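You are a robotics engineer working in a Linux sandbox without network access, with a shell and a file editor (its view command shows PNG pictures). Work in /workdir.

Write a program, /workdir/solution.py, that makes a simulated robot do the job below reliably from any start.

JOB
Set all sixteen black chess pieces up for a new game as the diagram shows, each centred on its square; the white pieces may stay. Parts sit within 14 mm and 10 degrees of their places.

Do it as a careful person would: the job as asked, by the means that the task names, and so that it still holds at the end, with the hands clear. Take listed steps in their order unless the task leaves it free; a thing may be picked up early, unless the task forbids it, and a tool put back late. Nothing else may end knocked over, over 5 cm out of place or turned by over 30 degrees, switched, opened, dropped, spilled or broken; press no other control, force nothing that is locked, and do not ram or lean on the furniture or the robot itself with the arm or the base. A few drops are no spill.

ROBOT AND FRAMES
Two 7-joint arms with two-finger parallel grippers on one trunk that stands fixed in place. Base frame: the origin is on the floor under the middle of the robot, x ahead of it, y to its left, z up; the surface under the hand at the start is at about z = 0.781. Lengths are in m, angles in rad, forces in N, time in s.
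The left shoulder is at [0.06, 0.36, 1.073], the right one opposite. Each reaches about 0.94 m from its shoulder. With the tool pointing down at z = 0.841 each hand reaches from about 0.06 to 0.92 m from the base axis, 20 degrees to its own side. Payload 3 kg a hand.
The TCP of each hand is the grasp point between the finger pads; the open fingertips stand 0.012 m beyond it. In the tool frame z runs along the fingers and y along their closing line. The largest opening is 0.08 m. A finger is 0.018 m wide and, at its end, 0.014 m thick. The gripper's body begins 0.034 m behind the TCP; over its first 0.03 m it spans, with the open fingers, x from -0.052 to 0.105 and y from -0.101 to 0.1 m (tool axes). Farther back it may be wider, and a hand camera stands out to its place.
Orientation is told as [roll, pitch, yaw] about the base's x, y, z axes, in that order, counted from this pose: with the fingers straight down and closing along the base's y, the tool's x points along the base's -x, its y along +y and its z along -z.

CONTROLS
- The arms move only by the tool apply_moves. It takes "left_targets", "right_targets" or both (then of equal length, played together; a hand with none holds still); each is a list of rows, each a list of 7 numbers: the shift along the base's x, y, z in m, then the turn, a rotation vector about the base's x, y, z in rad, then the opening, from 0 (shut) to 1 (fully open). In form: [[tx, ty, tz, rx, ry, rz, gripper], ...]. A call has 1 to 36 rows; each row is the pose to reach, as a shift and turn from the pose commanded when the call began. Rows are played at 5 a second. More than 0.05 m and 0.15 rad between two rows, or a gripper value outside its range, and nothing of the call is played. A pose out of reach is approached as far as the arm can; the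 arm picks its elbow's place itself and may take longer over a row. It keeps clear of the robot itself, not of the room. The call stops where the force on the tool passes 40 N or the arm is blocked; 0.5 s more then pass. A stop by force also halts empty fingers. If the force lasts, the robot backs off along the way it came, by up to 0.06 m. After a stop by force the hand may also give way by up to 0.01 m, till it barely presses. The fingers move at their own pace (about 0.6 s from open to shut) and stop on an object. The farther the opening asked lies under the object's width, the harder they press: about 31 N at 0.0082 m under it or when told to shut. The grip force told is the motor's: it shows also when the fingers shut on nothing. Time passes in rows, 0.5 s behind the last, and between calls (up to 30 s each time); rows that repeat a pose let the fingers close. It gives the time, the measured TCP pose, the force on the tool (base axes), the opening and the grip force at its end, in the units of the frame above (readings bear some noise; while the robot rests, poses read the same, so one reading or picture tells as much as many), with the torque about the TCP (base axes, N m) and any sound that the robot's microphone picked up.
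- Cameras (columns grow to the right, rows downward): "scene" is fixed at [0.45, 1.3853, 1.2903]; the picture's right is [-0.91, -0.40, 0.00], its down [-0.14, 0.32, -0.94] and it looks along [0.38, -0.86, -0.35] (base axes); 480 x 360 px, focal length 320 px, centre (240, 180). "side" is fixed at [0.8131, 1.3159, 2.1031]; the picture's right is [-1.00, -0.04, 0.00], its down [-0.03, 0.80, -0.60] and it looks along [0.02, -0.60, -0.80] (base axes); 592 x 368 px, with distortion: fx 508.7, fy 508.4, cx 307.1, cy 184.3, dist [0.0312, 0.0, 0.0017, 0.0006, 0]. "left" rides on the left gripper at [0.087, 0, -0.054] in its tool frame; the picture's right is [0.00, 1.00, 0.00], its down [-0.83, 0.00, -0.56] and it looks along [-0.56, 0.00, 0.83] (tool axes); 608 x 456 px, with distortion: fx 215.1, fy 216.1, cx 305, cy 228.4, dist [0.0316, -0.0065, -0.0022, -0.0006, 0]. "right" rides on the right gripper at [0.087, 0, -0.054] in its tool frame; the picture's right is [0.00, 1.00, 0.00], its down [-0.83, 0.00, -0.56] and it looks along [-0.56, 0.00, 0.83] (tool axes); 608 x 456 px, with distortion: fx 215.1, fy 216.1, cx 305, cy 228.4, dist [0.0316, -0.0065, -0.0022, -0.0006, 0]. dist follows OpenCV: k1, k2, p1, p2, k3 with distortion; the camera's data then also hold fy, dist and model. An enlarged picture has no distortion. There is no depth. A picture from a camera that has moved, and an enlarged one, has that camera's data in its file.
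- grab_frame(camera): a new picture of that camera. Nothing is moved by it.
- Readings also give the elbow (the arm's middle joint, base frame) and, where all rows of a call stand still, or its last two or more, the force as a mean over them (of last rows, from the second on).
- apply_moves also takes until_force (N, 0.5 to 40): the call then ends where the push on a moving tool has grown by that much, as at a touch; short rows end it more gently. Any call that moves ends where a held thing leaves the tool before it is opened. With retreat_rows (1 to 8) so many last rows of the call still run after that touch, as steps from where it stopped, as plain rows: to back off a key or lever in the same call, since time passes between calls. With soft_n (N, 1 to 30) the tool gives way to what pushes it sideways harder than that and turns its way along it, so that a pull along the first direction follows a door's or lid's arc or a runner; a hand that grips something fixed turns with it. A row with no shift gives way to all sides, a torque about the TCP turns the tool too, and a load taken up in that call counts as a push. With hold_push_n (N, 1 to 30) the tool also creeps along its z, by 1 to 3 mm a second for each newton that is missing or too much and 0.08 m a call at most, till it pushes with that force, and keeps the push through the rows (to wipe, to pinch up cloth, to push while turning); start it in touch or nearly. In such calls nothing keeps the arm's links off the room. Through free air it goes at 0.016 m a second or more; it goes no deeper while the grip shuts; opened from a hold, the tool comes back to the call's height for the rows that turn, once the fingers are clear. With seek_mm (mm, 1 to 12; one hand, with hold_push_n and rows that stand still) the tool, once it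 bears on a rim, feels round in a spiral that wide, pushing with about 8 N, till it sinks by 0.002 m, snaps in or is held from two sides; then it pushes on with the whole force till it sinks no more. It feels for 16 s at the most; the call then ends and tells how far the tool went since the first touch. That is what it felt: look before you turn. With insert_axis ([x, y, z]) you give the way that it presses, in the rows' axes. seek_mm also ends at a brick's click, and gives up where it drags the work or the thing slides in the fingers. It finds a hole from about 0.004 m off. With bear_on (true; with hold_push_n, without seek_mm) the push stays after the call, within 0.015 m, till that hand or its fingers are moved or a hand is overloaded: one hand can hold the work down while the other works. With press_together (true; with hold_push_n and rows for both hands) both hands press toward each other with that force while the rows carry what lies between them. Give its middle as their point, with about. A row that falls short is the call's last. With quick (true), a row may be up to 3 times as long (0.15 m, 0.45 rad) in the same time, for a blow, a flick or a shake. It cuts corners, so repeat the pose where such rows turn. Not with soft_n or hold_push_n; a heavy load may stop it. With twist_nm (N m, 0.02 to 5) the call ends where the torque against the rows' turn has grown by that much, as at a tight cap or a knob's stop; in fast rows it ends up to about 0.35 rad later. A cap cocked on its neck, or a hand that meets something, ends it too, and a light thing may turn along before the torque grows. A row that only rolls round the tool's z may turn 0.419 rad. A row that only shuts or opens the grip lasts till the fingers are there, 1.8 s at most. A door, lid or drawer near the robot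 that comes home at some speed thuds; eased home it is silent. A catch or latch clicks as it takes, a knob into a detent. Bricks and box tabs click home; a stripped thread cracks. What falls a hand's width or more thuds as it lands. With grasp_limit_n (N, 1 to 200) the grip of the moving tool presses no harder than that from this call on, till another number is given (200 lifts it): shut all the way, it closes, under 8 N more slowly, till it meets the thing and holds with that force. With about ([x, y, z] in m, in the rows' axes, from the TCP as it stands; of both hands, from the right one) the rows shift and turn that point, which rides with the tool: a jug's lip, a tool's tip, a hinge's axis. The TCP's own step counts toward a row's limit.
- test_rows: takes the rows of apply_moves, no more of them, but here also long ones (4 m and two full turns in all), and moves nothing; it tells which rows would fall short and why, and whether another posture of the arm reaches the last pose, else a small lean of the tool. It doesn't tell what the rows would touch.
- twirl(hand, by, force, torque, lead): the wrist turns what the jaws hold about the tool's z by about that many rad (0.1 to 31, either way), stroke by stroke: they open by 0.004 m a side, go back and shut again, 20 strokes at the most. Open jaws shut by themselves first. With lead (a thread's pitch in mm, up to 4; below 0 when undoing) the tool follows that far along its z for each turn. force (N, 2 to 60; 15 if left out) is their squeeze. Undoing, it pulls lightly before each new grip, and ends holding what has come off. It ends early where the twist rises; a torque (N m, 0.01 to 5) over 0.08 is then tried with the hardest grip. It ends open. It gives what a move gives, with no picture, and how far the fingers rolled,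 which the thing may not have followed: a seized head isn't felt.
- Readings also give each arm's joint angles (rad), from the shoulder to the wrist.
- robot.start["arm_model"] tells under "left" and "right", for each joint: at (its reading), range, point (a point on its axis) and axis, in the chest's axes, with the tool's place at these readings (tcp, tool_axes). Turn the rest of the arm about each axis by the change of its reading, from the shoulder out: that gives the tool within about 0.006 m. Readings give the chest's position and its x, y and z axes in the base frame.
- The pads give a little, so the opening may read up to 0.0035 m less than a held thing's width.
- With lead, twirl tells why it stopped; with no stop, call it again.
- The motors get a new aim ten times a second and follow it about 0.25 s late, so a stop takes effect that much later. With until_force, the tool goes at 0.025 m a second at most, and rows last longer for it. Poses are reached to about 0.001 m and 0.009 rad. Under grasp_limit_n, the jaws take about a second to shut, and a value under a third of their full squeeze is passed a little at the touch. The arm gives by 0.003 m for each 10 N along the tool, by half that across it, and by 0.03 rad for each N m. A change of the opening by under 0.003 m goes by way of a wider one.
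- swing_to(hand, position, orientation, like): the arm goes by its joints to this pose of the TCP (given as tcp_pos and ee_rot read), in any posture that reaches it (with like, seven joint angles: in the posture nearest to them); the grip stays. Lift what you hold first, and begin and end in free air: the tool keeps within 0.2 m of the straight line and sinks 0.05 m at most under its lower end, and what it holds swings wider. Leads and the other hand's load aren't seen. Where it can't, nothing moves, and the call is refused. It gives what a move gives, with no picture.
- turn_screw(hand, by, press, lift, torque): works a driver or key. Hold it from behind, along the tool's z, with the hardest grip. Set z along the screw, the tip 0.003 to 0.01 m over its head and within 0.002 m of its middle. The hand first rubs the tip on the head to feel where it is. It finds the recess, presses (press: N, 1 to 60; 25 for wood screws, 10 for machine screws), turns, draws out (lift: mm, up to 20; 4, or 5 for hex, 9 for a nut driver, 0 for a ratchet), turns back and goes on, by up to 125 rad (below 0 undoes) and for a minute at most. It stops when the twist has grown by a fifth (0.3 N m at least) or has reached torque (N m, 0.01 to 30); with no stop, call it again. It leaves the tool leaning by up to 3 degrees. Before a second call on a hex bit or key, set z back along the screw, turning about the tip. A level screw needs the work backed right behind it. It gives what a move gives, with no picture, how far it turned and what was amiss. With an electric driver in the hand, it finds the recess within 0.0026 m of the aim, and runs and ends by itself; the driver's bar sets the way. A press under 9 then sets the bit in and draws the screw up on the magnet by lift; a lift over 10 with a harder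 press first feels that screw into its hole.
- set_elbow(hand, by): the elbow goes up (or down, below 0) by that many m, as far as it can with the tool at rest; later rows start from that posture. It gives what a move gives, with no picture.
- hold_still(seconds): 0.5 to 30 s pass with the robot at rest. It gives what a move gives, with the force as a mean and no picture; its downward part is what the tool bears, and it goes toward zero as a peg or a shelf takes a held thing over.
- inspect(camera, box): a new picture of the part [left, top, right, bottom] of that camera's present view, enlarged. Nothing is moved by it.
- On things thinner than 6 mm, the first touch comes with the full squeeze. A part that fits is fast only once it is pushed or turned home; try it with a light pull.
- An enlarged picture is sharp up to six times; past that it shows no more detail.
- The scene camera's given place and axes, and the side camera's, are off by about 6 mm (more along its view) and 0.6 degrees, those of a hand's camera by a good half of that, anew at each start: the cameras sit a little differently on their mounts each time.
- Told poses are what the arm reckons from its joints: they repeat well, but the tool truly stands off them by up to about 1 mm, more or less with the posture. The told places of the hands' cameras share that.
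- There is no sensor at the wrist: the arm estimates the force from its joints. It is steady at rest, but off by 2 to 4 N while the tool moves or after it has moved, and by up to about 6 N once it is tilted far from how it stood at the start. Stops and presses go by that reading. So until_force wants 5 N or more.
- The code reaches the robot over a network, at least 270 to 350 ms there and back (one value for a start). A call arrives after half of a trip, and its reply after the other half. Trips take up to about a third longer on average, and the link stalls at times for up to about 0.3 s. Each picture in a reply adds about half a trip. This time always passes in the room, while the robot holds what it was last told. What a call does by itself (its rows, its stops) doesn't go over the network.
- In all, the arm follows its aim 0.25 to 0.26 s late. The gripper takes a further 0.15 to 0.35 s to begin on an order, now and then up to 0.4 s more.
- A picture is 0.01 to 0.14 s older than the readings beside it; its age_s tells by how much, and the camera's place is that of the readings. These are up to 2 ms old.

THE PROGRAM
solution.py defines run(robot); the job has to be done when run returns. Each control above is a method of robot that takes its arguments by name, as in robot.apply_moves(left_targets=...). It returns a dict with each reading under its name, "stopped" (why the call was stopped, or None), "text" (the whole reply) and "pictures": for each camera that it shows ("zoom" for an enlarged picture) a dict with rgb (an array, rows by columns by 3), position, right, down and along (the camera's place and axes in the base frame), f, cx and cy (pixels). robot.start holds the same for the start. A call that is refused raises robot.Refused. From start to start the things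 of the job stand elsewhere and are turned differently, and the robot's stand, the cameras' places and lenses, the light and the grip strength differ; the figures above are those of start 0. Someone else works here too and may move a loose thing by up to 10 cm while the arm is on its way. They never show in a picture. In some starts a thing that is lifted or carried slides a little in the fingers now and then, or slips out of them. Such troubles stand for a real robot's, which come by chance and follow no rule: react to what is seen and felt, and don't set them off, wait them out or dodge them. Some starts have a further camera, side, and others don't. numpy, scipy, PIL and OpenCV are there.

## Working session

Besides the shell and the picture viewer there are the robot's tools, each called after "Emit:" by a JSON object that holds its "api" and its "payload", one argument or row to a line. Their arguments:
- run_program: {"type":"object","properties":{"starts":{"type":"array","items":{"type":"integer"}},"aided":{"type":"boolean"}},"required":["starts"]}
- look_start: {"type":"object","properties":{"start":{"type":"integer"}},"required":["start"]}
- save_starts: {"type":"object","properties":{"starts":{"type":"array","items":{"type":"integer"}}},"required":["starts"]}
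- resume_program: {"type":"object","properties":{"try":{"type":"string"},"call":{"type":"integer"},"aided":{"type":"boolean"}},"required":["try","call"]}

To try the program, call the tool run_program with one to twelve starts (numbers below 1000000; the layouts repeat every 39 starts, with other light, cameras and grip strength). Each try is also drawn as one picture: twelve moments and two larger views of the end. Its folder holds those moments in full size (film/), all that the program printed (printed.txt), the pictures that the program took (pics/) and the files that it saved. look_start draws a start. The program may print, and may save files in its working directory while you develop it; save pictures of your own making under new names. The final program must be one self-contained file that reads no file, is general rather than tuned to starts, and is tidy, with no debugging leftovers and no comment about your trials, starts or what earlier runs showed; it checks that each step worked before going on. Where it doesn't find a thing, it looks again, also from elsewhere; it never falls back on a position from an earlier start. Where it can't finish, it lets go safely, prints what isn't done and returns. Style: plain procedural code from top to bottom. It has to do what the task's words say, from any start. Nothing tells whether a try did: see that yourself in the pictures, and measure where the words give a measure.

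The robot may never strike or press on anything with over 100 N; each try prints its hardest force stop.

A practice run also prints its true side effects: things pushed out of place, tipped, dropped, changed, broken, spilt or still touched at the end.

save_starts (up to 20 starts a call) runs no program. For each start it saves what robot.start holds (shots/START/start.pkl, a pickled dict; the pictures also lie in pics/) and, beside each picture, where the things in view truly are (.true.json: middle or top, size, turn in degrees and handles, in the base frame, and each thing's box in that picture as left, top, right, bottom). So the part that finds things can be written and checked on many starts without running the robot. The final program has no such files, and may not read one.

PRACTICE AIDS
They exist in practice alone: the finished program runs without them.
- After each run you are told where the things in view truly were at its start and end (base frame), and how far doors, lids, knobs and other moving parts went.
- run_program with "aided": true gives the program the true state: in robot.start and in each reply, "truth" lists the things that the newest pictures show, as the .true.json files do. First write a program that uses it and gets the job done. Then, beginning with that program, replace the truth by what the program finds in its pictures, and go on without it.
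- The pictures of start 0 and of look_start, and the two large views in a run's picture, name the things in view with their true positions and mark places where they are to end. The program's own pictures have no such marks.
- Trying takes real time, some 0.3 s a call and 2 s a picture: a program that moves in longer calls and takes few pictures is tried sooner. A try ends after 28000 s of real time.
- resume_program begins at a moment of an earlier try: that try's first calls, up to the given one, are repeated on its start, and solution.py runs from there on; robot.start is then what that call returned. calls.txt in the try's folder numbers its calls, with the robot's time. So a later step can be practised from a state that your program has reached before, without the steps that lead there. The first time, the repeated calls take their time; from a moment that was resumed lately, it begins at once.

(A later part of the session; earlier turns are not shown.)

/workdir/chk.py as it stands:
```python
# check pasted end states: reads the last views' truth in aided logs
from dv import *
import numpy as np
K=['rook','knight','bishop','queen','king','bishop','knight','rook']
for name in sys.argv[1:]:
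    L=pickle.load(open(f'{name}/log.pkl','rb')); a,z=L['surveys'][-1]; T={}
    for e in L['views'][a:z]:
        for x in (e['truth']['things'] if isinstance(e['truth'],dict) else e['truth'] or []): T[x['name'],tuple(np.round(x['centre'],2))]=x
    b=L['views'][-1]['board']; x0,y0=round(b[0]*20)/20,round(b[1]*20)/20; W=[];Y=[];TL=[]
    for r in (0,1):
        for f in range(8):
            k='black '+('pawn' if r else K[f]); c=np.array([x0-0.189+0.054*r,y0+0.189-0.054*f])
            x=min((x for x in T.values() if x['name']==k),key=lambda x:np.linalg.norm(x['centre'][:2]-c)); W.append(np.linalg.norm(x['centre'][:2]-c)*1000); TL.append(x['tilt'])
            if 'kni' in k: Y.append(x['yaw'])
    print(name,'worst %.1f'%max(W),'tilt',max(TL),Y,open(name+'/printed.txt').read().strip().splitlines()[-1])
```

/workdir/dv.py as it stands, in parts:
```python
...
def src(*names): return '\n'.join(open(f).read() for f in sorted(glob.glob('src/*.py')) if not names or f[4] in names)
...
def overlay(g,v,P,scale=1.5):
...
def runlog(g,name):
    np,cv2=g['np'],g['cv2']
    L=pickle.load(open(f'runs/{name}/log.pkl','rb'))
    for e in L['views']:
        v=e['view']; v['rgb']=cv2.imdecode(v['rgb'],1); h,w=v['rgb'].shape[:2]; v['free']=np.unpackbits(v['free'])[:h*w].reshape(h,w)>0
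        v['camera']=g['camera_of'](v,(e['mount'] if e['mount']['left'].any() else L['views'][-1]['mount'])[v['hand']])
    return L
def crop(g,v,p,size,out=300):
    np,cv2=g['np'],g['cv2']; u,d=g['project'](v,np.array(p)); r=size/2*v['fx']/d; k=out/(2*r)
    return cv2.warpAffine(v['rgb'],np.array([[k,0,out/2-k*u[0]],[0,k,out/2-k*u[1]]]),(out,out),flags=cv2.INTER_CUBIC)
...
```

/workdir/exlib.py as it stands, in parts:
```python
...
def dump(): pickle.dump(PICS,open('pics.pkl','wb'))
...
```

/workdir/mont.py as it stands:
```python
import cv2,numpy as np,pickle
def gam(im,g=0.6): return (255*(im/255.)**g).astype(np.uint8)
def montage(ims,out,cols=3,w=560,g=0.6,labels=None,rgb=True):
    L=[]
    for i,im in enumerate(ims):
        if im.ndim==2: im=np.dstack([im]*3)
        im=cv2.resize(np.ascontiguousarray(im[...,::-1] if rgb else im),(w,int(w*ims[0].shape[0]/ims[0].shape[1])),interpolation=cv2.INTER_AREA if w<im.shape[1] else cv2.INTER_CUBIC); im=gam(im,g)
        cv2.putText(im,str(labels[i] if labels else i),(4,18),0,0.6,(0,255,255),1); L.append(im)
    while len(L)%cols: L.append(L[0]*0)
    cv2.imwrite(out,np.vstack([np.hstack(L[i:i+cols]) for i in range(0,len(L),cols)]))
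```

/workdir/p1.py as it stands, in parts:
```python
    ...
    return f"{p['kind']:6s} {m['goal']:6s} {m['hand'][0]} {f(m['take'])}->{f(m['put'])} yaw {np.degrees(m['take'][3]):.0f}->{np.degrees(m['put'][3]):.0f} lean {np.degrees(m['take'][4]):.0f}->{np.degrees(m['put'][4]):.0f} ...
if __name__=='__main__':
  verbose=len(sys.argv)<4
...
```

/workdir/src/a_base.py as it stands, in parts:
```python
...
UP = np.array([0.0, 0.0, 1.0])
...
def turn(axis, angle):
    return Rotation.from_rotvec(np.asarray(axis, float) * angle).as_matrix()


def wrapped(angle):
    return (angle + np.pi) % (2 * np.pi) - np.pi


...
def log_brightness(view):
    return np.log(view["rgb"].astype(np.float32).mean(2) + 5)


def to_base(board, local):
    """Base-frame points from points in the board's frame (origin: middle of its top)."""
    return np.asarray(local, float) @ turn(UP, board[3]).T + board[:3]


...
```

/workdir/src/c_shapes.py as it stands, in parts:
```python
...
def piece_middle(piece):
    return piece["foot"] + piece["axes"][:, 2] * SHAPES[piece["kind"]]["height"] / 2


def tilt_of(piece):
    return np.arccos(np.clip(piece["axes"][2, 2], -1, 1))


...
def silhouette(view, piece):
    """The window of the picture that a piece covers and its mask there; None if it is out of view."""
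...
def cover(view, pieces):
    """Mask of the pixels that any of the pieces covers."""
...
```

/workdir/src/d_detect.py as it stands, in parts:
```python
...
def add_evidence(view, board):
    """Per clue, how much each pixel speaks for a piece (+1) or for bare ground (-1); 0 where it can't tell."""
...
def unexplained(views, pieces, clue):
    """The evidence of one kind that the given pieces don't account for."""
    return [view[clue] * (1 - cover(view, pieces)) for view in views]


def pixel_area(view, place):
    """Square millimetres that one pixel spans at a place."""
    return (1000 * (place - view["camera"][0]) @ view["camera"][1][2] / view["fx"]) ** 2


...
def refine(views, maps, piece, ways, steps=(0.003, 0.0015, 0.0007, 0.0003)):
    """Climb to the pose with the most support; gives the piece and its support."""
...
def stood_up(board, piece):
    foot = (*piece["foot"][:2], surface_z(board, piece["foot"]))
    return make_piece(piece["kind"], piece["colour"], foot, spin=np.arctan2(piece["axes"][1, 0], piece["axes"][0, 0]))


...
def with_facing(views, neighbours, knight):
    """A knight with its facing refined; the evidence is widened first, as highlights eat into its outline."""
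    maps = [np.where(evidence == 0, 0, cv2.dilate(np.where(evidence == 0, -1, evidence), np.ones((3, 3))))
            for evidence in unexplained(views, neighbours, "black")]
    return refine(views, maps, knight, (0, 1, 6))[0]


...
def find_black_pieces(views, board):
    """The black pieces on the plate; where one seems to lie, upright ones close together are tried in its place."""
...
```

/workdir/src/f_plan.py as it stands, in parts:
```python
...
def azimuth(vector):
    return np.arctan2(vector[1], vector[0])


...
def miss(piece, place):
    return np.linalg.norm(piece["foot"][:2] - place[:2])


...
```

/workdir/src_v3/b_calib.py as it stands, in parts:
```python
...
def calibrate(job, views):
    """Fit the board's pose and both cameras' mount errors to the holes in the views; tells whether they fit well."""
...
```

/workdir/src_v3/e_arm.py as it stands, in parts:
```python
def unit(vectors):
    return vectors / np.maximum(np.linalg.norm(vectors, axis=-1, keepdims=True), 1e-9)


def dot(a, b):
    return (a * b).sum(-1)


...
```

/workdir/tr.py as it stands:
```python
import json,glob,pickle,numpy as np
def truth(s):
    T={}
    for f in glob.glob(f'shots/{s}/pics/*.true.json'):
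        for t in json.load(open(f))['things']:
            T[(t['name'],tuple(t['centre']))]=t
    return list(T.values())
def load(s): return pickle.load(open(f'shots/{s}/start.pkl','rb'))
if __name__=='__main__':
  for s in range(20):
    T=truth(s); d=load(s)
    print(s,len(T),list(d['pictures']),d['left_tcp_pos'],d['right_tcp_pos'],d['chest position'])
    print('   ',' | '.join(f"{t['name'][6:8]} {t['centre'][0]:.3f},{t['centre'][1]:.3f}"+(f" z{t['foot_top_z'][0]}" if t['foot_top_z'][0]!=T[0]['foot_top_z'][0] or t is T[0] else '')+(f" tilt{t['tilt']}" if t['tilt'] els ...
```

```bash
cd /workdir; python chk.py runs/015_start*; for s in 27 33 34 36 38 12 14; do echo "== $s"; grep -E -B3 -A3 "STOP|FAILED|SWING" runs/015_start$s/dev.txt | grep -v "^    b\|^    q" | cut -c1-250; done
```

```text
runs/015_start10 worst 2.8 tilt 6 [85.0, 92.0] surveys 2 moves 16 failed 0 sounds 0 stops 0 elbow 1.1269 swings 0
runs/015_start12 worst 4.0 tilt 5 [92.0, 95.0] surveys 2 moves 16 failed 0 sounds 0 stops 1 elbow 1.1249 swings 0
runs/015_start14 worst 5.1 tilt 5 [83.0, 91.0] surveys 2 moves 17 failed 0 sounds 0 stops 2 elbow 1.1299 swings 0
runs/015_start27 worst 3.6 tilt 5 [88.0, 93.0] surveys 4 moves 18 failed 2 sounds 0 stops 3 elbow 1.113 swings 1
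runs/015_start31 worst 3.2 tilt 6 [89.0, 94.0] surveys 2 moves 16 failed 0 sounds 0 stops 0 elbow 1.1 swings 0
runs/015_start32 worst 3.6 tilt 5 [89.0, 97.0] surveys 2 moves 17 failed 0 sounds 0 stops 0 elbow 1.1118 swings 0
runs/015_start33 worst 4.1 tilt 6 [90.0, 95.0] surveys 3 moves 17 failed 1 sounds 0 stops 3 elbow 1.103 swings 0
runs/015_start34 worst 5.1 tilt 5 [84.0, 94.0] surveys 3 moves 17 failed 1 sounds 0 stops 0 elbow 1.132 swings 0
runs/015_start35 worst 4.5 tilt 5 [86.0, 93.0] surveys 2 moves 16 failed 0 sounds 0 stops 0 elbow 1.134 swings 0
runs/015_start36 worst 3.6 tilt 6 [92.0, 92.0] surveys 3 moves 18 failed 1 sounds 0 stops 0 elbow 1.1019 swings 0
runs/015_start38 worst 6.1 tilt 5 [87.0, 93.0] surveys 3 moves 17 failed 1 sounds 0 stops 0 elbow 1.1269 swings 0
runs/015_start8 worst 2.2 tilt 5 [88.0, 95.0] surveys 2 moves 16 failed 0 sounds 0 stops 0 elbow 1.0699 swings 0
== 27
[154s #68] MOVE bpawn [-107.3, -188.0, 0.0] tilt 0 square right -> [-135.0, -189.0] yaw 135>135 lean 10>10 cost 2.4
    confirm v18 True shift [ 0.  -1.5] purity 0.85 stray 52 bpawn [-107.3, -189.5, 0.0] tilt 0  TRUE black pawn d [ 0.4 -0.8  0. ] yaw 7.0 tilt 0
    pick True err [-0.1 -0.1 -0.2] [-0.  -0.1] gap 13.7 exp 14.8 F [0.4, 3.3, 0.6] q [-0.31  0.82  0.63  1.68 -0.4   0.89 -1.91]
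[170s #74]     STOP stopped in row 5 (right hand): the force on the tool changed by as much as was asked; the commanded pose now l
[170s #74]     travel False right stopped stopped in row 5 (right hand): the force on the tool changed by as much as was asked; the commanded pose now lies on the row's line, as far along as the tool got at [ 0.666 -0.189  0.826  2.356  0.173] goal [
    letgo at [-135.2, -188.1, 34.7] [135.    9.9] gap 13.7 F [1.1, 1.5, 2.4] q [-0.34  0.76  0.65  1.81 -0.39  0.83 -1.89]
    confirm v19 True shift [-0.4  0. ] purity 0.85 stray 58 bpawn [-135.4, -189.0, 0.0] tilt 0  TRUE black pawn d [ 0.3 -1.4  0. ] yaw 8.0 tilt 0
--
[234s #106] MOVE bknight [4.0, 159.8, 0.0] tilt 0 az 145 square left -> [-189.0, 135.0] yaw -35>-90 lean 0>0 cost 2.4
    confirm v26 True shift [-0.4 -0.3] purity 0.84 stray 75 bknight [3.6, 159.5, 0.0] tilt 0 az 145  TRUE black knight d [ 0.1 -0.4  0.5] yaw 142.0 tilt 0
    pick True err [-0.1  0.1  0. ] [0.  0.1] gap 14.3 exp 14.0 F [-0.3, -2.7, 1.2] q [ 0.14  1.01  0.19  1.11 -0.18  1.04 -0.26]
[254s #113]     STOP stopped in row 5 (left hand): the force on the tool changed by as much as was asked; the commanded pose now li
[254s #113]     travel False left stopped stopped in row 5 (left hand): the force on the tool changed by as much as was asked; the commanded pose now lies on the row's line, as far along as the tool got at [ 0.612  0.134  0.844 -1.567 -0.002] goal [ 
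    letgo at [-188.4, 134.9, 53.2] [-89.8  -0.1] gap 13.9 F [3.9, -4.4, 2.5] q [-0.04  0.52  0.43  2.03 -0.35  0.66 -0.95]
    confirm v27 True shift [-0.7  0.7] purity 0.87 stray 26 bknight [-189.7, 135.7, 0.0] tilt 0 az 90  TRUE black knight d [-1.1  0.2  0.5] yaw 88.0 tilt 0
--
    confirm v28 True shift [-1.2  0. ] purity 0.94 stray 77 bpawn [-54.5, 138.6, 0.0] tilt 0  TRUE black pawn d [-0.9  0.5  0. ] yaw -56.0 tilt 0
    pick False err [-0.3 -0.1  0.3] [-0.1 -0.1] gap 0.0 exp 14.8 F [0.9, -4.1, 1.9] q [ 0.1   0.86  0.27  1.44 -0.26  0.88 -0.34]
    letgo at [-54.8, 138.5, 35.3] [-45.1  -0.1] gap 0.0 F [0.9, -4.1, 1.9] q [ 0.1   0.86  0.27  1.44 -0.26  0.88 -0.34]
[270s #122]   FAILED
[302s #141] SURVEY None views 29.. board [0.801 0.    0.791 0.003] cpu 17 black 16 todo 6
--
[435s #190] MOVE bpawn [-26.9, -37.2, 0.0] tilt 0 square right -> [-135.0, -27.0] yaw 135>0 lean -10>-10 cost 7.1
    confirm v47 True shift [ 0.4 -1.6] purity 0.91 stray 0 bpawn [-26.5, -38.8, 0.0] tilt 0  TRUE black pawn d [ 0.4 -0.7  0. ] yaw -88.0 tilt 0
    pick True err [0.8 0.1 0.3] [-0.  -0.3] gap 13.4 exp 14.8 F [-1.5, 0.8, 1.1] q [-0.03  1.3   0.96  1.01 -1.17  1.25 -1.5 ]
[462s #199]     STOP stopped in row 10 (right hand): the held thing left the tool; the commanded pose is now the measured one
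[462s #199]     travel False right stopped stopped in row 10 (right hand): the held thing left the tool; the commanded pose is now the measured one at [ 0.666 -0.028  0.851 -0.    -0.17 ] goal [ 0.666 -0.027  0.851  0.    -0.175] gap 0.0 F [-1.1, -0.
    letgo at [-135.0, -27.5, 59.6] [-0.  -9.7] gap 0.0 F [-1.1, -0.2, 0.5] q [-0.14  1.03  0.89  1.41 -0.71  1.22  0.84]
[465s #201]   FAILED
[497s #220] SURVEY None views 48.. board [0.801 0.    0.791 0.005] cpu 18 black 16 todo 1
[497s #220] MOVE bpawn [-124.7, -23.2, 0.0] tilt 0 square left -> [-135.0, -27.0] yaw -15>-15 lean 0>0 cost 7.1
[524s #222]     SWING True left [-2.58 -0.53  2.    1.93  0.56  1.05 -0.82] [-0.54  0.25  0.08  1.96 -0.02  0.93 -0.44]
    confirm v56 True shift [ 0.  -0.3] purity 0.94 stray 5 bpawn [-124.7, -23.5, 0.0] tilt 0  TRUE black pawn d [-0.8 -0.1  0. ] yaw 149.0 tilt 0
    pick True err [ 0.3  0.3 -0.2] [-0.1 -0.1] gap 13.7 exp 14.8 F [1.2, -3.7, 2.2] q [ 0.31  0.89  0.33  1.41 -0.32  0.9   0.46]
    letgo at [-135.1, -27.0, 35.2] [-15.1  -0.1] gap 13.7 F [-0.6, -1.6, 2.9] q [ 0.32  0.86  0.32  1.46 -0.32  0.88  0.48]
== 33
[138s #61] MOVE bknight [-74.5, -142.9, 0.0] tilt 0 az -20 square right -> [-189.0, -135.0] yaw -20>90 lean -10>-10 cost 1.7
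    confirm v16 True shift [0.5 0.7] purity 0.77 stray 14 bknight [-74.0, -142.2, 0.0] tilt 0 az -20  TRUE black knight d [-3.5  2.2  0.5] yaw -15.0 tilt 0
    pick True err [ 0.7 -0.3  0.5] [0.1 0.1] gap 13.9 exp 14.0 F [-1.5, 1.2, 2.3] q [-0.01  0.87  0.4   1.4  -0.23  1.07  0.76]
[154s #67]     STOP stopped in row 12 (right hand): the held thing left the tool; the commanded pose is now the measured one
[154s #67]     travel False right stopped stopped in row 12 (right hand): the held thing left the tool; the commanded pose is now the measured one at [ 0.682 -0.14   0.867  0.377 -0.171] goal [ 0.611 -0.134  0.867  1.568 -0.175] gap 0.0 F [-2.1, 1.2,
    letgo at [-118.0, -140.1, 75.7] [21.6 -9.8] gap 0.0 F [-2.1, 1.2, 0.8] q [-0.08  0.75  0.52  1.58 -0.4   1.1   0.19]
[157s #69]   FAILED
[187s #88] SURVEY None views 17.. board [ 0.8    0.     0.791 -0.002] cpu 14 black 16 todo 12
[187s #88] MOVE bknight [-3.3, 183.9, 0.0] tilt 0 az 62 square left -> [-189.0, 135.0] yaw -118>-90 lean -10>-10 cost 1.7
    confirm v25 True shift [0.7 0.4] purity 0.81 stray 84 bknight [-2.6, 184.3, 0.0] tilt 0 az 62  TRUE black knight d [-0.4  0.6  0.5] yaw 62.0 tilt 0
    pick True err [0.4 0.8 0.3] [0.2 0.1] gap 14.2 exp 13.9 F [-0.8, 0.8, 2.5] q [-0.13  1.03  0.61  1.23 -0.79  1.07 -1.43]
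[216s #94]     STOP stopped in row 4 (left hand): the force on the tool changed by as much as was asked; the commanded pose now li
[216s #94]     travel False left stopped stopped in row 4 (left hand): the force on the tool changed by as much as was asked; the commanded pose now lies on the row's line, as far along as the tool got at [ 0.611  0.136  0.852 -1.578 -0.176] goal [ 0
    letgo at [-188.8, 135.4, 61.3] [-90.4 -10.1] gap 12.7 F [-1.3, 1.6, 0.9] q [-0.22  0.61  0.68  1.95 -0.71  0.9  -0.69]
    confirm v26 True shift [0.7 3.8] purity 0.82 stray 81 bknight [-188.3, 138.8, 0.0] tilt 0 az 90  TRUE black knight d [-0.2  0.4  0.5] yaw 90.0 tilt 0
--
[262s #117] MOVE bpawn [-63.7, -198.5, 0.0] tilt 0 square right -> [-135.0, -135.0] yaw 135>135 lean 0>0 cost 2.8
    confirm v31 True shift [ 0.  -2.2] purity 0.87 stray 98 bpawn [-63.7, -200.7, 0.0] tilt 0  TRUE black pawn d [-1.1 -1.3  0. ] yaw 14.0 tilt 0
    pick True err [ 0.2 -0.2 -0.4] [-0.1 -0. ] gap 13.7 exp 14.8 F [-0.5, 1.3, 1.0] q [-0.4   0.97  0.79  1.55 -0.8   0.97 -1.7 ]
[278s #123]     STOP stopped in row 5 (right hand): the force on the tool changed by as much as was asked; the commanded pose now l
[278s #123]     travel False right stopped stopped in row 5 (right hand): the force on the tool changed by as much as was asked; the commanded pose now lies on the row's line, as far along as the tool got at [ 0.665 -0.134  0.826  2.354 -0.   ] goal 
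    letgo at [-134.8, -134.6, 35.3] [134.9  -0. ] gap 13.7 F [-0.4, 1.5, 1.6] q [-0.38  0.87  0.83  1.78 -0.82  0.88 -1.52]
    confirm v32 True shift [-2.4  0.5] purity 0.95 stray 43 bpawn [-137.4, -134.5, 0.0] tilt 0  TRUE black pawn d [-0.7 -1.  -1. ] yaw 14.0 tilt 6
== 34
    confirm v26 True shift [0.9 0.8] purity 0.90 stray 50 bpawn [-58.0, -211.5, 0.0] tilt 0  TRUE black pawn d [-0.5  2.1  0. ] yaw -35.0 tilt 0
    pick False err [ 0.3  0.1 -0.1] [-0.2 -0.3] gap 0.0 exp 14.8 F [-0.5, 0.5, 0.8] q [-0.06  0.9   0.35  1.37 -0.26  1.1   0.34]
    letgo at [-57.7, -211.4, 34.9] [ -0.2 -10.3] gap 0.0 F [-0.5, 0.5, 0.8] q [-0.06  0.9   0.35  1.37 -0.26  1.1   0.34]
[256s #113]   FAILED
[287s #132] SURVEY None views 27.. board [ 0.8    0.001  0.791 -0.005] cpu 19 black 16 todo 7
== 36
    confirm v27 True shift [ 0.3 -0.4] purity 0.97 stray 72 bpawn [-134.7, 188.6, 0.0] tilt 0  TRUE black pawn d [-0.2 -0.6  0. ] yaw -99.0 tilt 0
[273s #118] MOVE bpawn [-82.7, 45.2, 0.0] tilt 0 square left -> [-135.0, 27.0] yaw -90>-90 lean 0>0 cost 2.5
    confirm v28 False shift [0. 0.] purity -0.97 stray 862 bpawn [-82.7, 45.2, 0.0] tilt 0  TRUE black pawn d [ 52.2 -37.8   0. ] yaw -94.0 tilt 0
[280s #121]   FAILED
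[312s #140] SURVEY None views 29.. board [ 0.8   -0.001  0.791  0.003] cpu 18 black 16 todo 7
== 38
    confirm v10 True shift [ 0.4 -1.1] purity 0.86 stray 40 brook [-197.1, 4.9, 0.0] tilt 0  TRUE black rook d [-0.9 -0.9 -0.5] yaw 113.0 tilt 0
    pick False err [ 0.4 -0.2 -0.1] [ 0.2 -0.2] gap 0.0 exp 20.0 F [-0.2, -0.3, -0.5] q [ 0.24  0.65  0.32  1.75 -0.23  0.96  0.14]
    letgo at [-196.8, 4.7, 48.9] [ 30.2 -10.2] gap 0.0 F [-0.2, -0.3, -0.5] q [ 0.24  0.65  0.32  1.75 -0.23  0.96  0.14]
[92s #36]   FAILED
[121s #55] SURVEY None views 11.. board [ 0.799 -0.05   0.791  0.003] cpu 17 black 16 todo 15
== 12
[269s #124] MOVE bpawn [-23.4, -194.0, 0.0] tilt 0 square right -> [-135.0, -135.0] yaw 15>-30 lean 0>0 cost 3.6
    confirm v30 True shift [-0.4 -0.4] purity 0.92 stray 67 bpawn [-23.8, -194.4, 0.0] tilt 0  TRUE black pawn d [-1.3  0.2  0. ] yaw -84.0 tilt 0
    pick True err [ 0.4 -0.1 -0.1] [-0.1  0.2] gap 13.7 exp 14.8 F [0.6, 2.7, -1.4] q [-0.1   0.94  0.44  1.36 -0.44  0.94  0.18]
[292s #132]     STOP stopped in row 6 (right hand): the force on the tool changed by as much as was asked; the commanded pose now l
[292s #132]     travel False right stopped stopped in row 6 (right hand): the force on the tool changed by as much as was asked; the commanded pose now lies on the row's line, as far along as the tool got at [ 0.666 -0.135  0.827 -0.525 -0.004] goal 
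    letgo at [-133.8, -134.9, 36.1] [-30.1  -0.2] gap 13.7 F [-0.5, 0.9, 0.0] q [ 0.03  0.66  0.34  1.82 -0.32  0.71  1.08]
    confirm v31 True shift [0.9 1.4] purity 0.93 stray 12 bpawn [-134.1, -133.6, 0.0] tilt 0  TRUE black pawn d [-3.6  1.  -1. ] yaw -129.0 tilt 5
== 14
[150s #60] MOVE bknight [-102.2, -117.1, 0.0] tilt 0 az -25 square right -> [-189.0, -135.0] yaw -25>90 lean -10>-10 cost 1.8
    confirm v16 True shift [-0.7  0.7] purity 0.80 stray 17 bknight [-102.9, -116.4, 0.0] tilt 0 az -25  TRUE black knight d [-4.1  4.   0.5] yaw -24.0 tilt 0
    pick True err [ 0.5 -0.1 -0.6] [-0.   0.1] gap 14.5 exp 14.0 F [0.7, -2.2, 1.7] q [ 0.18  0.77  0.2   1.53 -0.02  0.97  0.78]
[177s #69]     STOP stopped in row 5 (right hand): the force on the tool changed by as much as was asked; the commanded pose now l
[177s #69]     travel False right stopped stopped in row 5 (right hand): the force on the tool changed by as much as was asked; the commanded pose now lies on the row's line, as far along as the tool got at [ 0.61  -0.134  0.84   1.574 -0.174] goal [
    letgo at [-189.4, -135.0, 49.4] [ 90.2 -10. ] gap 14.5 F [-0.8, -1.2, 3.2] q [-0.    0.56  0.44  1.96 -0.56  0.81 -0.77]
    confirm v17 True shift [-1.9  3.4] purity 0.82 stray 111 bknight [-190.9, -131.6, 0.0] tilt 0 az 90  TRUE black knight d [-2.1  0.7  0.5] yaw 91.0 tilt 0
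[180s #72] MOVE bpawn [-83.0, -184.0, 0.0] tilt 0 square right -> [-135.0, -135.0] yaw 135>135 lean 0>0 cost 2.6
    confirm v18 True shift [0.  0.3] purity 0.94 stray 69 bpawn [-83.0, -183.7, 0.0] tilt 0  TRUE black pawn d [-1.1  2.7  0. ] yaw -35.0 tilt 0
    pick True err [-0.1  0.3  0.3] [-0.   0.3] gap 13.4 exp 14.8 F [0.9, 0.2, 1.2] q [-0.18  0.8   0.52  1.65 -0.5   0.82 -1.8 ]
[196s #78]     STOP stopped in row 5 (right hand): the force on the tool changed by as much as was asked; the commanded pose now l
[196s #78]     travel False right stopped stopped in row 5 (right hand): the force on the tool changed by as much as was asked; the commanded pose now lies on the row's line, as far along as the tool got at [ 0.664 -0.133  0.827  2.354 -0.005] goal [
    letgo at [-135.6, -133.9, 36.2] [134.9  -0.3] gap 13.4 F [1.5, -1.6, 3.3] q [-0.14  0.71  0.54  1.82 -0.52  0.75 -1.67]
    confirm v19 True shift [1.  1.5] purity 0.84 stray 49 bpawn [-134.0, -133.5, 0.0] tilt 0  TRUE black pawn d [-2.2  3.8 -1. ] yaw -35.0 tilt 5
```

View /workdir/runs/015_start8/film.png

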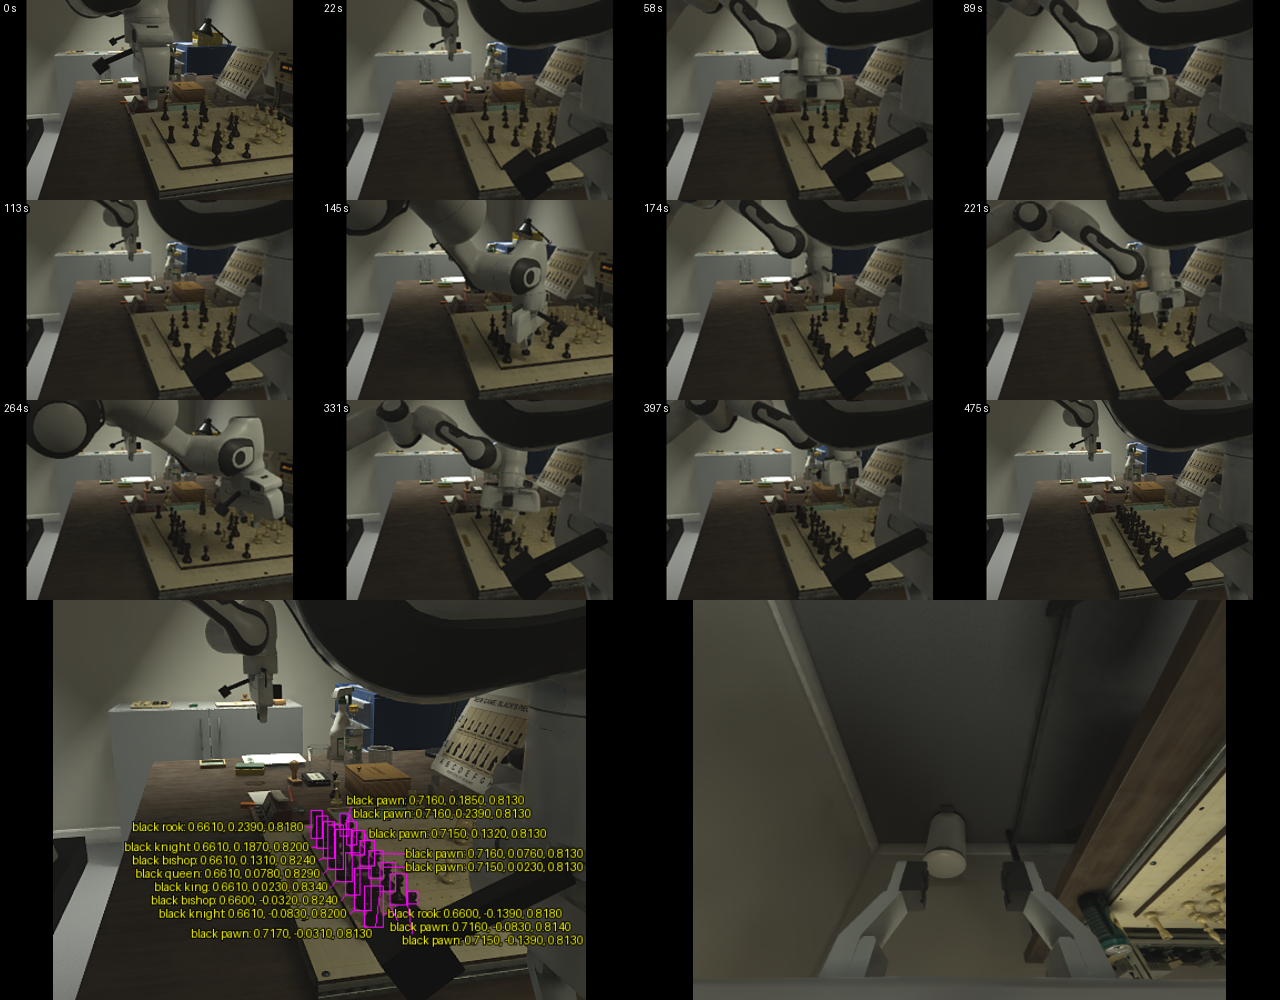

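```bash
cd /workdir; cat > q17.py <<'E'
from dv import *
import numpy as np
exec(src('a','b','c','d','e','f'))
R=set()
for f in sorted(glob.glob('runs/01[2345]_*/log.pkl')):
    if f.startswith('runs/014_start27'): continue
    L=pickle.load(open(f,'rb')); b=L['views'][-1]['board']; x0,y0=round(b[0]*20)/20,round(b[1]*20)/20
    for e in L['views']:
        T=e['truth']; T=T['things'] if isinstance(T,dict) else T or []
        for x in T:
            p=(np.array(x['centre'][:2])-(x0,y0))*1000
            if x['tilt']<30 and (x['tilt']>0 or np.hypot(*(p+135))<25): R.add((round(p[0]),round(p[1]),x['name'][6:],x['tilt']))
print(sorted(R))
L=runlog(globals(),'015_start10'); ims=[]
for i in range(4):
    for k in (0,4):
        v=L['views'][i+k]['view']; b=L['views'][-1]['board']; ims.append(gam(crop(globals(),v,to_base(b,(-0.135,-0.135,0)),0.08,300)))
cv2.imwrite('m.png',np.vstack([np.hstack(ims[k:k+4]) for k in (0,4)])[...,::-1])
E
python q17.py
```

```text
[(-138, -136, 'pawn', 5), (-138, -133, 'pawn', 5), (-137, -138, 'pawn', 5), (-137, -137, 'pawn', 6), (-137, -133, 'pawn', 5), (-137, -133, 'pawn', 6), (-137, -132, 'pawn', 5), (-136, -133, 'pawn', 6), (-136, -132, 'pawn', 5), (-135, -135, 'pawn', 0), (-135, -132, 'pawn', 5), (-134, -139, 'pawn', 5), (-134, -133, 'pawn', 5), (-133, -139, 'pawn', 5), (-133, -138, 'pawn', 5), (-133, -137, 'pawn', 6), (-133, -132, 'pawn', 5), (-132, -137, 'pawn', 5), (-132, -136, 'pawn', 5), (-132, -135, 'pawn', 5), (-132, -135, 'pawn', 6), (-132, -133, 'pawn', 5), (-131, -135, 'pawn', 5), (-131, -134, 'pawn', 5), (-7, -189, 'pawn', 9), (-6, -186, 'pawn', 10), (0, -193, 'pawn', 14), (0, -181, 'pawn', 12)]
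```

View /workdir/m.png

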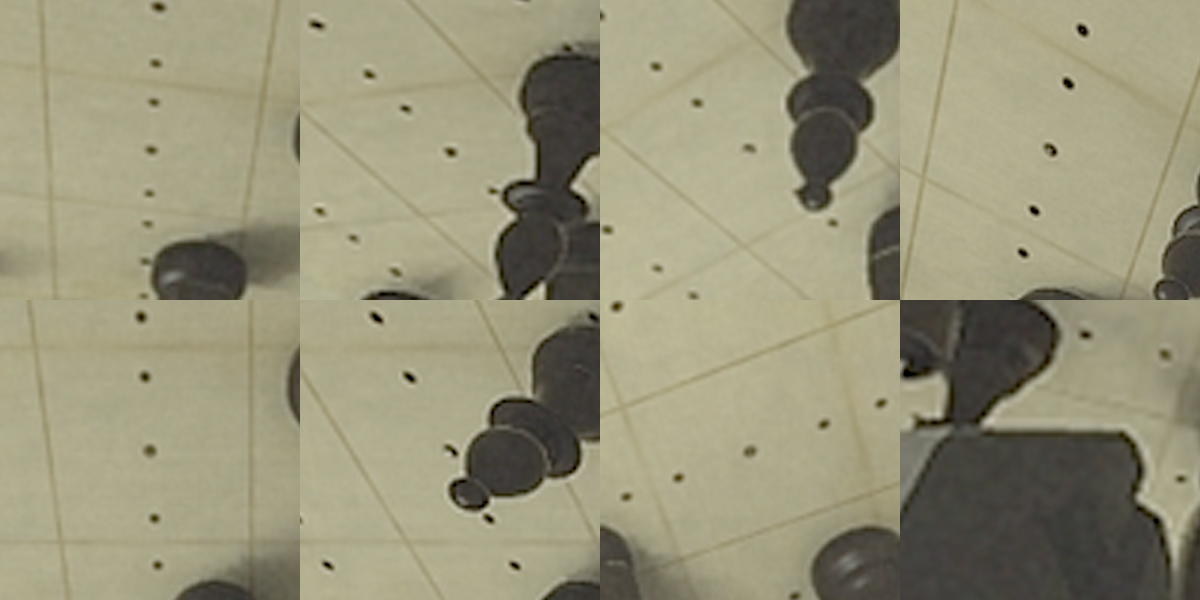

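```bash
cd /workdir; cat > q18.py <<'E'
# collect close views of upright knights with truth
from dv import *
exec(src('a','b','c','d','e','f'))
D=[]
for f in sorted(glob.glob('runs/01[45]_*/log.pkl')):
    name=f.split('/')[1]
    if name=='014_start27': continue
    L=runlog(globals(),name); insurvey={i for a,z in L['surveys'] for i in range(a,z)}
    import re
    for l in open(f'runs/{name}/dev.txt'):
        m=re.search(r'confirm v(\d+) True.*bknight \[(.*?)\] tilt 0 az (-?\d+).*yaw (-?[\d.]+) tilt 0',l)
        if not m: continue
        e=L['views'][int(m[1])]; v=e['view']; add_evidence(v,e['board']); foot=to_base(e['board'],np.array(eval(m[2]))/1000)
        p=min(e['pieces'],key=lambda p:miss(p,foot)); T=e['truth']; T=T['things'] if isinstance(T,dict) else T
        t=min(T,key=lambda t:np.linalg.norm(np.array(t['centre'][:2])-foot[:2]))
        v={k:x for k,x in v.items() if k not in('white','fallen','pixel areas')}
        D.append(dict(name=name,view=v,piece=dict(p,foot=foot),others=[o for o in e['pieces'] if o is not p],truth=t,board=e['board'],put=abs(float(m[3])-90)<1.5))
pickle.dump(D,open('knights.pkl','wb')); print(len(D))
E
python q18.py; cat > q19.py <<'E'
from dv import *
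exec(src('a','b','c','d','e','f'))
np.set_printoptions(suppress=True,linewidth=200,precision=1)
D=pickle.load(open('knights.pkl','rb')); R=[]
for d in D:
    v,p,t=d['view'],d['piece'],d['truth']; err=lambda q:np.degrees(wrapped(azimuth(q['axes'][:,0])-np.radians(t['yaw'])))
    a=with_facing([v],d['others'],p); b=refine([v],unexplained([v],d['others'],'black'),p,(0,1,6))[0]
    loc=lambda q:((q['foot']-t['centre'])@turn(UP,np.radians(t['yaw'])))[:2]*1000
    R.append((d['put'],err(p),err(a),err(b),*loc(p),*loc(a),dot(v['tool'][1][:,0],p['axes'][:,0])>0))
R=np.array(R)
for put in (0,1):
  for side in (0,1):
    r=R[(R[:,0]==put)&(R[:,-1]==side)]; print('put',put,'camera in front',side,len(r),'mean',r.mean(0)[1:-1],'sd',r.std(0)[1:-1],'max',abs(r).max(0)[1:-1])
ims=[crop(globals(),dict(d['view'],rgb=overlay(globals(),d['view'],[dict(d['piece'],axes=turn(UP,np.radians(d['truth']['yaw'])))],1)),piece_middle(d['piece']),0.075,200) for d in D[:36:2]+D[1:12:2]]
montage(ims,'m.png',cols=6,w=200,g=1)
E
python q19.py
```

```text
93
put 0 camera in front 0 30 mean [-1.4 -2.7 -4.2 -3.   0.8 -3.3  0.8] sd [3.8 5.5 4.7 1.2 0.9 1.1 1. ] max [ 7.1 12.8 11.6  5.3  2.6  5.3  2.6]
put 0 camera in front 1 17 mean [ 1.6  2.8  0.  -1.5  0.1 -1.2  0.3] sd [2.4 4.7 5.3 1.2 0.7 1.1 0.8] max [ 6.2 11.3 16.5  3.1  1.7  2.9  2. ]
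put 1 camera in front 0 29 mean [-1.4  3.9  1.2 -0.7  0.9 -1.7  1. ] sd [3.7 3.1 3.1 1.  0.7 1.  0.8] max [ 7.1 10.9  7.1  2.9  2.2  4.   2.2]
put 1 camera in front 1 17 mean [ 1.4  3.   1.5 -0.3  0.2  0.   0.4] sd [2.2 3.5 2.6 0.9 0.8 0.8 0.8] max [5.  7.9 6.4 3.  1.9 2.4 2.2]
```

View /workdir/m.png

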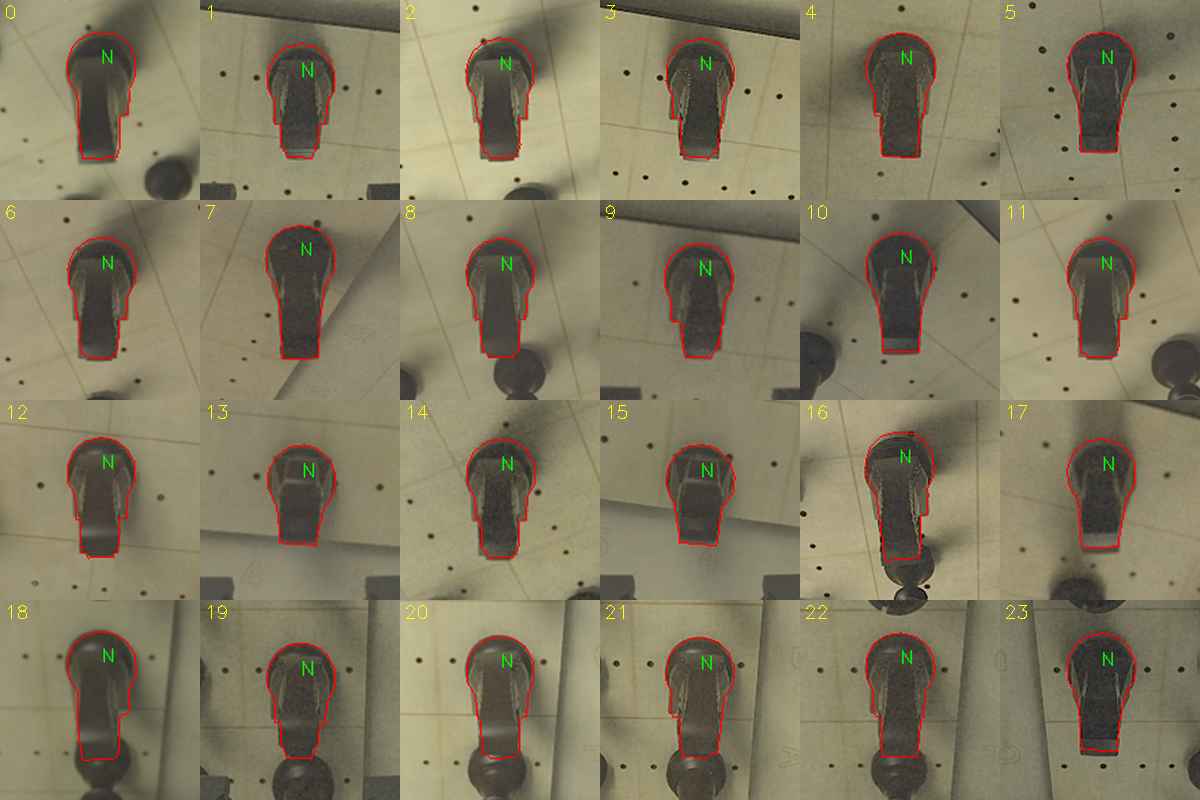

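```bash
cd /workdir; cat > q20.py <<'E'
# collect survey crops of upright knights with truth
from dv import *
exec(src('a','b','c','d','e','f'))
D=[]
for f in sorted(glob.glob('runs/01[245]_*/log.pkl')):
    name=f.split('/')[1]
    if name=='014_start27': continue
    L=runlog(globals(),name)
    for k,(a,z) in enumerate(L['surveys']):
        if z-a!=8 or 0<k<len(L['surveys'])-1: continue
        E=L['views'][a:z]; V=[dict(e['view']) for e in E]; job={'board':E[0]['board'].copy(),'mount':E[0]['mount']}; calibrate(job,V); b=job['board']
        for v in V: add_evidence(v,b)
        T={}
        for e in E:
            for x in e['truth']['things'] if isinstance(e['truth'],dict) else e['truth']: T[x['name'],tuple(np.round(x['centre'],2))]=x
        if z<len(L['views']): P=L['views'][z]['pieces']
        else: P=find_black_pieces(V,b)
        for p in P:
            if p['kind']!='knight' or p['colour']!='black' or tilt_of(p)>0.1: continue
            t=min(T.values(),key=lambda t:np.linalg.norm(np.array(t['centre'][:2])-p['foot'][:2]))
            if t['tilt']>2 or 'knight' not in t['name']: continue
            W=[]
            for v in V:
                s=silhouette(v,p)
                if not s: continue
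                sl=tuple(slice(max(x.start-14,0),x.stop+14) for x in s[0]); oth=cover(v,[o for o in P if o is not p and o['colour']=='black'])
                w={k:v[k] for k in('hand','camera','fx','fy','dist')}; w.update(cx=v['cx']-sl[1].start,cy=v['cy']-sl[0].start,rgb=v['rgb'][sl].copy(),free=v['free'][sl].copy(),black=(v['black']*(1-oth))[sl].copy(),others=oth[sl].copy())
                if np.abs(w['black']).sum()>100: W.append(w)
            D.append(dict(name=name,k=k,views=W,piece=p,truth=t,board=b))
    print(name,len(D),flush=True)
pickle.dump(D,open('knights.pkl','wb'))
E
timeout 570 python q20.py | tail -1
```

```text
015_start8 100
```

```bash
cd /workdir; cat > q21.py <<'E'
from dv import *
exec(src('a','b','c','d','e','f'))
np.set_printoptions(suppress=True,linewidth=200,precision=1)
D=pickle.load(open('knights.pkl','rb'))
def err(q,t): return np.degrees(wrapped(azimuth(q['axes'][:,0])-np.radians(t['yaw'])))
def truep(d):
    return refine(d['views'],[v['black'] for v in d['views']],dict(stood_up(d['board'],d['piece']),axes=turn(UP,np.radians(d['truth']['yaw']))),(0,1))[0]
def report(name,E):
    E=np.array(E); print(name,'rms %.2f max %.1f p90 %.1f'%(np.sqrt((E**2).mean()),abs(E).max(),np.percentile(abs(E),90)),flush=True)
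if __name__=='__main__':
    E=[err(d['piece'],d['truth']) for d in D]; report('logged',E)
    print(sorted((round(d['truth']['yaw']),round(e)) for d,e in zip(D,E)))
    C=[]
    for d in D:
        p=truep(d)
        for v in d['views']:
            ray=unit(piece_middle(p)-v['camera'][0])@p['axes']; C.append((abs(ray[1])-5*v['others'].mean()-0.001*pixel_area(v,p['foot'])*300,d,v,p))
    C.sort(key=lambda c:-c[0]); ims=[]
    for _,d,v,p in C[:120:10]:
        k=6; w=dict(v,fx=v['fx']*k,fy=v['fy']*k,cx=(v['cx']+.5)*k-.5,cy=(v['cy']+.5)*k-.5,rgb=cv2.resize(v['rgb'],None,fx=k,fy=k,interpolation=cv2.INTER_CUBIC)); w['free']=np.ones(w['rgb'].shape[:2],bool)
        ims.append(crop(globals(),dict(w,rgb=overlay(globals(),w,[p],1)),piece_middle(p),0.075,330))
    montage(ims,'m.png',cols=4,w=330,g=1)
E
python q21.py
```

```text
logged rms 3.27 max 7.1 p90 5.1
[(-179, 1), (-175, 3), (-155, 2), (-89, -2), (-89, 0), (-88, 7), (-87, 5), (-86, 4), (-86, 5), (-84, 0), (-84, 7), (-81, 2), (-81, 5), (-44, 5), (-24, -1), (-24, -1), (-23, -4), (-22, -4), (-21, -4), (-21, -3), (-16, -6), (-15, -5), (-14, -3), (-14, -1), (-11, -5), (-10, -2), (-9, -4), (-9, -2), (-8, -7), (-6, -7), (-4, -2), (-1, -6), (16, -5), (16, 6), (20, -5), (20, -3), (55, -1), (62, -1), (82, -1), (83, 0), (84, -1), (85, -3), (85, -2), (85, -1), (86, -3), (86, 1), (86, 4), (87, -5), (87, 0), (87, 0), (87, 1), (88, -3), (88, -3), (88, -1), (88, 0), (89, -4), (89, -4), (89, -2), (89, 1), (90, -4), (90, -4), (90, -2), (90, -1), (91, -5), (91, -4), (91, -2), (91, -2), (92, -4), (92, -3), (92, -3), (92, -2), (92, -2), (92, -1), (92, 2), (93, -6), (93, -4), (93, -4), (93, -3), (93, -2), (93, 0), (93, 1), (94, -2), (94, -2), (94, -2), (95, -5), (95, -3), (95, -2), (95, 0), (95, 1), (96, -4), (97, -2), (97, -2), (97, 0), (107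, -2), (108, -1), (129, 2), (134, 1), (142, 3), (152, 0), (171, 2)]
```

View /workdir/m.png

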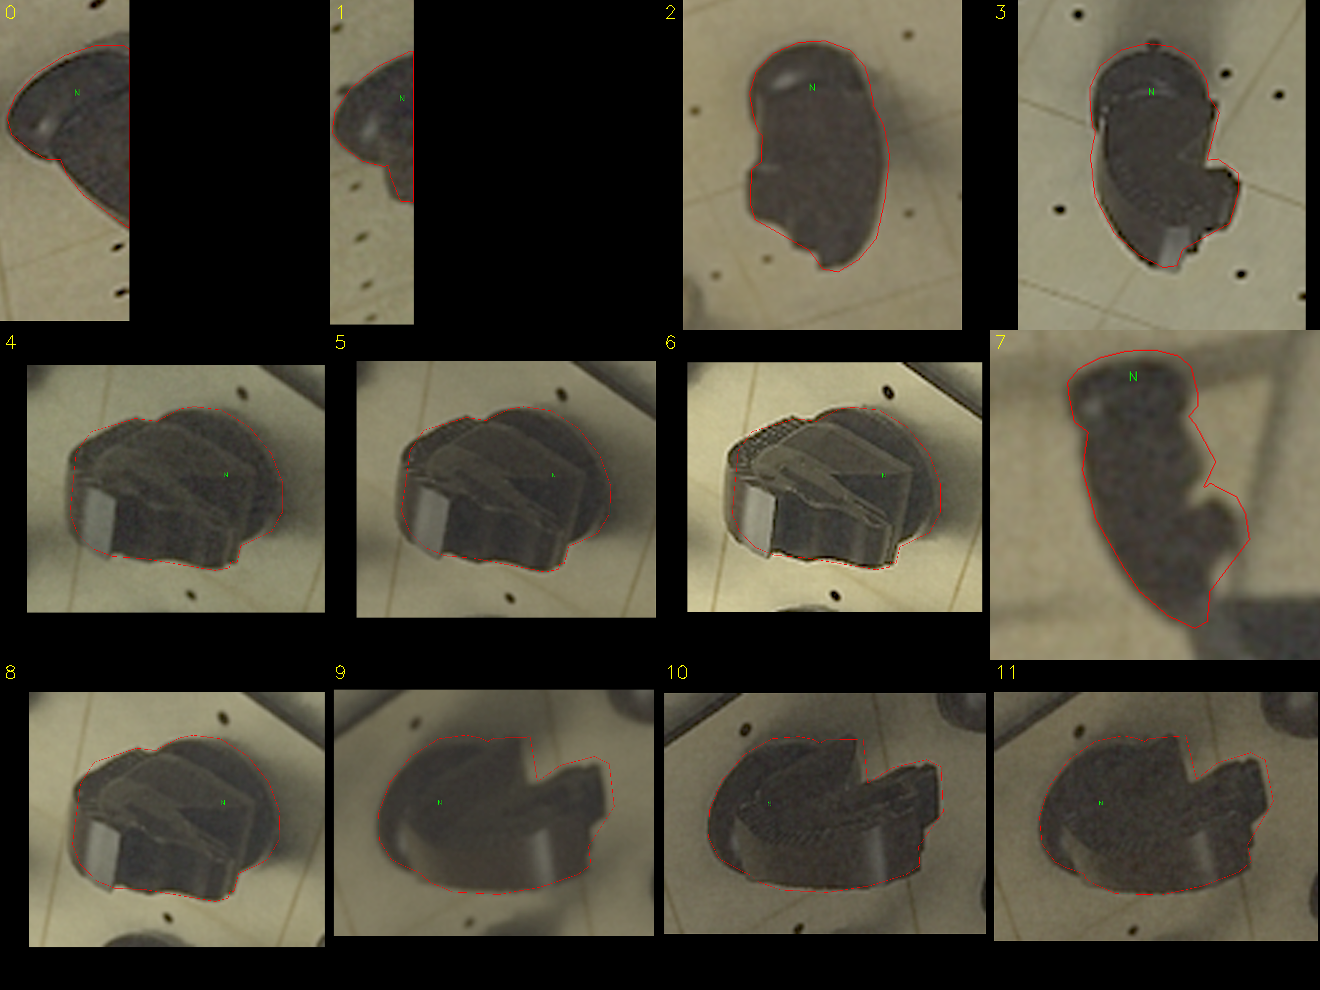

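```bash
cd /workdir; cat > q22.py <<'E'
from q21 import *
import q21
def prep(v,k,sig,mode):
    lv=log_brightness(v)
    if mode=='ev': img=v['black']
    else:
        if mode=='clip': lv=np.maximum(lv,np.percentile(lv[v['free']],80)-0.9) if v['free'].any() else lv
        if mode=='lin': lv=np.exp(lv-np.percentile(lv,80))
        img=cv2.Laplacian(cv2.GaussianBlur(lv,(0,0),sig),cv2.CV_32F)*(cv2.dilate((v['black']==0).astype(np.uint8),np.ones((3,3)))==0)
    img=cv2.resize(img.astype(np.float32),None,fx=k,fy=k,interpolation=cv2.INTER_LINEAR)
    return dict(v,fx=v['fx']*k,fy=v['fy']*k,cx=(v['cx']+.5)*k-.5,cy=(v['cy']+.5)*k-.5,free=img,img=cv2.copyMakeBorder(img,*[2*k]*4,cv2.BORDER_CONSTANT,value=0),k=k)
def score(W,p,wt):
    s=0
    for w in W:
        sh=silhouette(w,p)
        if sh:
            (a,b),m=sh; k=w['k']; r=cv2.matchTemplate(w['img'][a.start:a.stop+4*k,b.start:b.stop+4*k],m.astype(np.float32),cv2.TM_CCORR)
            s+=r.max()*pixel_area(w,p['foot'])**wt
    return s
def est(W,p,wt,span=12):
    S=np.radians(np.linspace(-span,span,13)); y=[score(W,dict(p,axes=p['axes']@turn(UP,s)),wt) for s in S]
    c=np.polyfit(S,y,2); fine=np.radians(np.linspace(-span,span,97))
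    return dict(p,axes=p['axes']@turn(UP,fine[np.argmax(np.polyval(c,fine))]))
if __name__=='__main__':
  for k,sig,mode,wt in [(2,1,'ev',0),(2,1,'log',0),(2,1.5,'log',0),(2,1,'clip',0),(2,1,'lin',0),(2,1.5,'lin',0),(2,1,'lin',0.5),(1,1,'lin',0),(3,1,'lin',0)]:
    E=[err(est([prep(v,k,sig,mode) for v in d['views']],d['piece'],wt),d['truth']) for d in D]; report(str((k,sig,mode,wt,np.round(np.mean(E),1))),E)
E
time python q22.py
```

```text
(2, 1, 'ev', 0, np.float64(-1.1)) rms 5.99 max 13.0 p90 8.3
(2, 1, 'log', 0, np.float64(-1.0)) rms 6.58 max 13.0 p90 9.3
(2, 1.5, 'log', 0, np.float64(-0.5)) rms 5.61 max 10.8 p90 8.3
(2, 1, 'clip', 0, np.float64(-1.1)) rms 5.38 max 9.9 p90 7.7
(2, 1, 'lin', 0, np.float64(-0.9)) rms 5.63 max 10.5 p90 8.2
(2, 1.5, 'lin', 0, np.float64(-0.7)) rms 4.93 max 9.3 p90 7.7
(2, 1, 'lin', 0.5, np.float64(-1.0)) rms 5.74 max 10.3 p90 8.5
(1, 1, 'lin', 0, np.float64(-1.6)) rms 7.36 max 13.7 p90 9.7
(3, 1, 'lin', 0, np.float64(-0.9)) rms 5.11 max 9.9 p90 7.7
real	1m22.829s
user	1m22.096s
sys	0m0.900s
```

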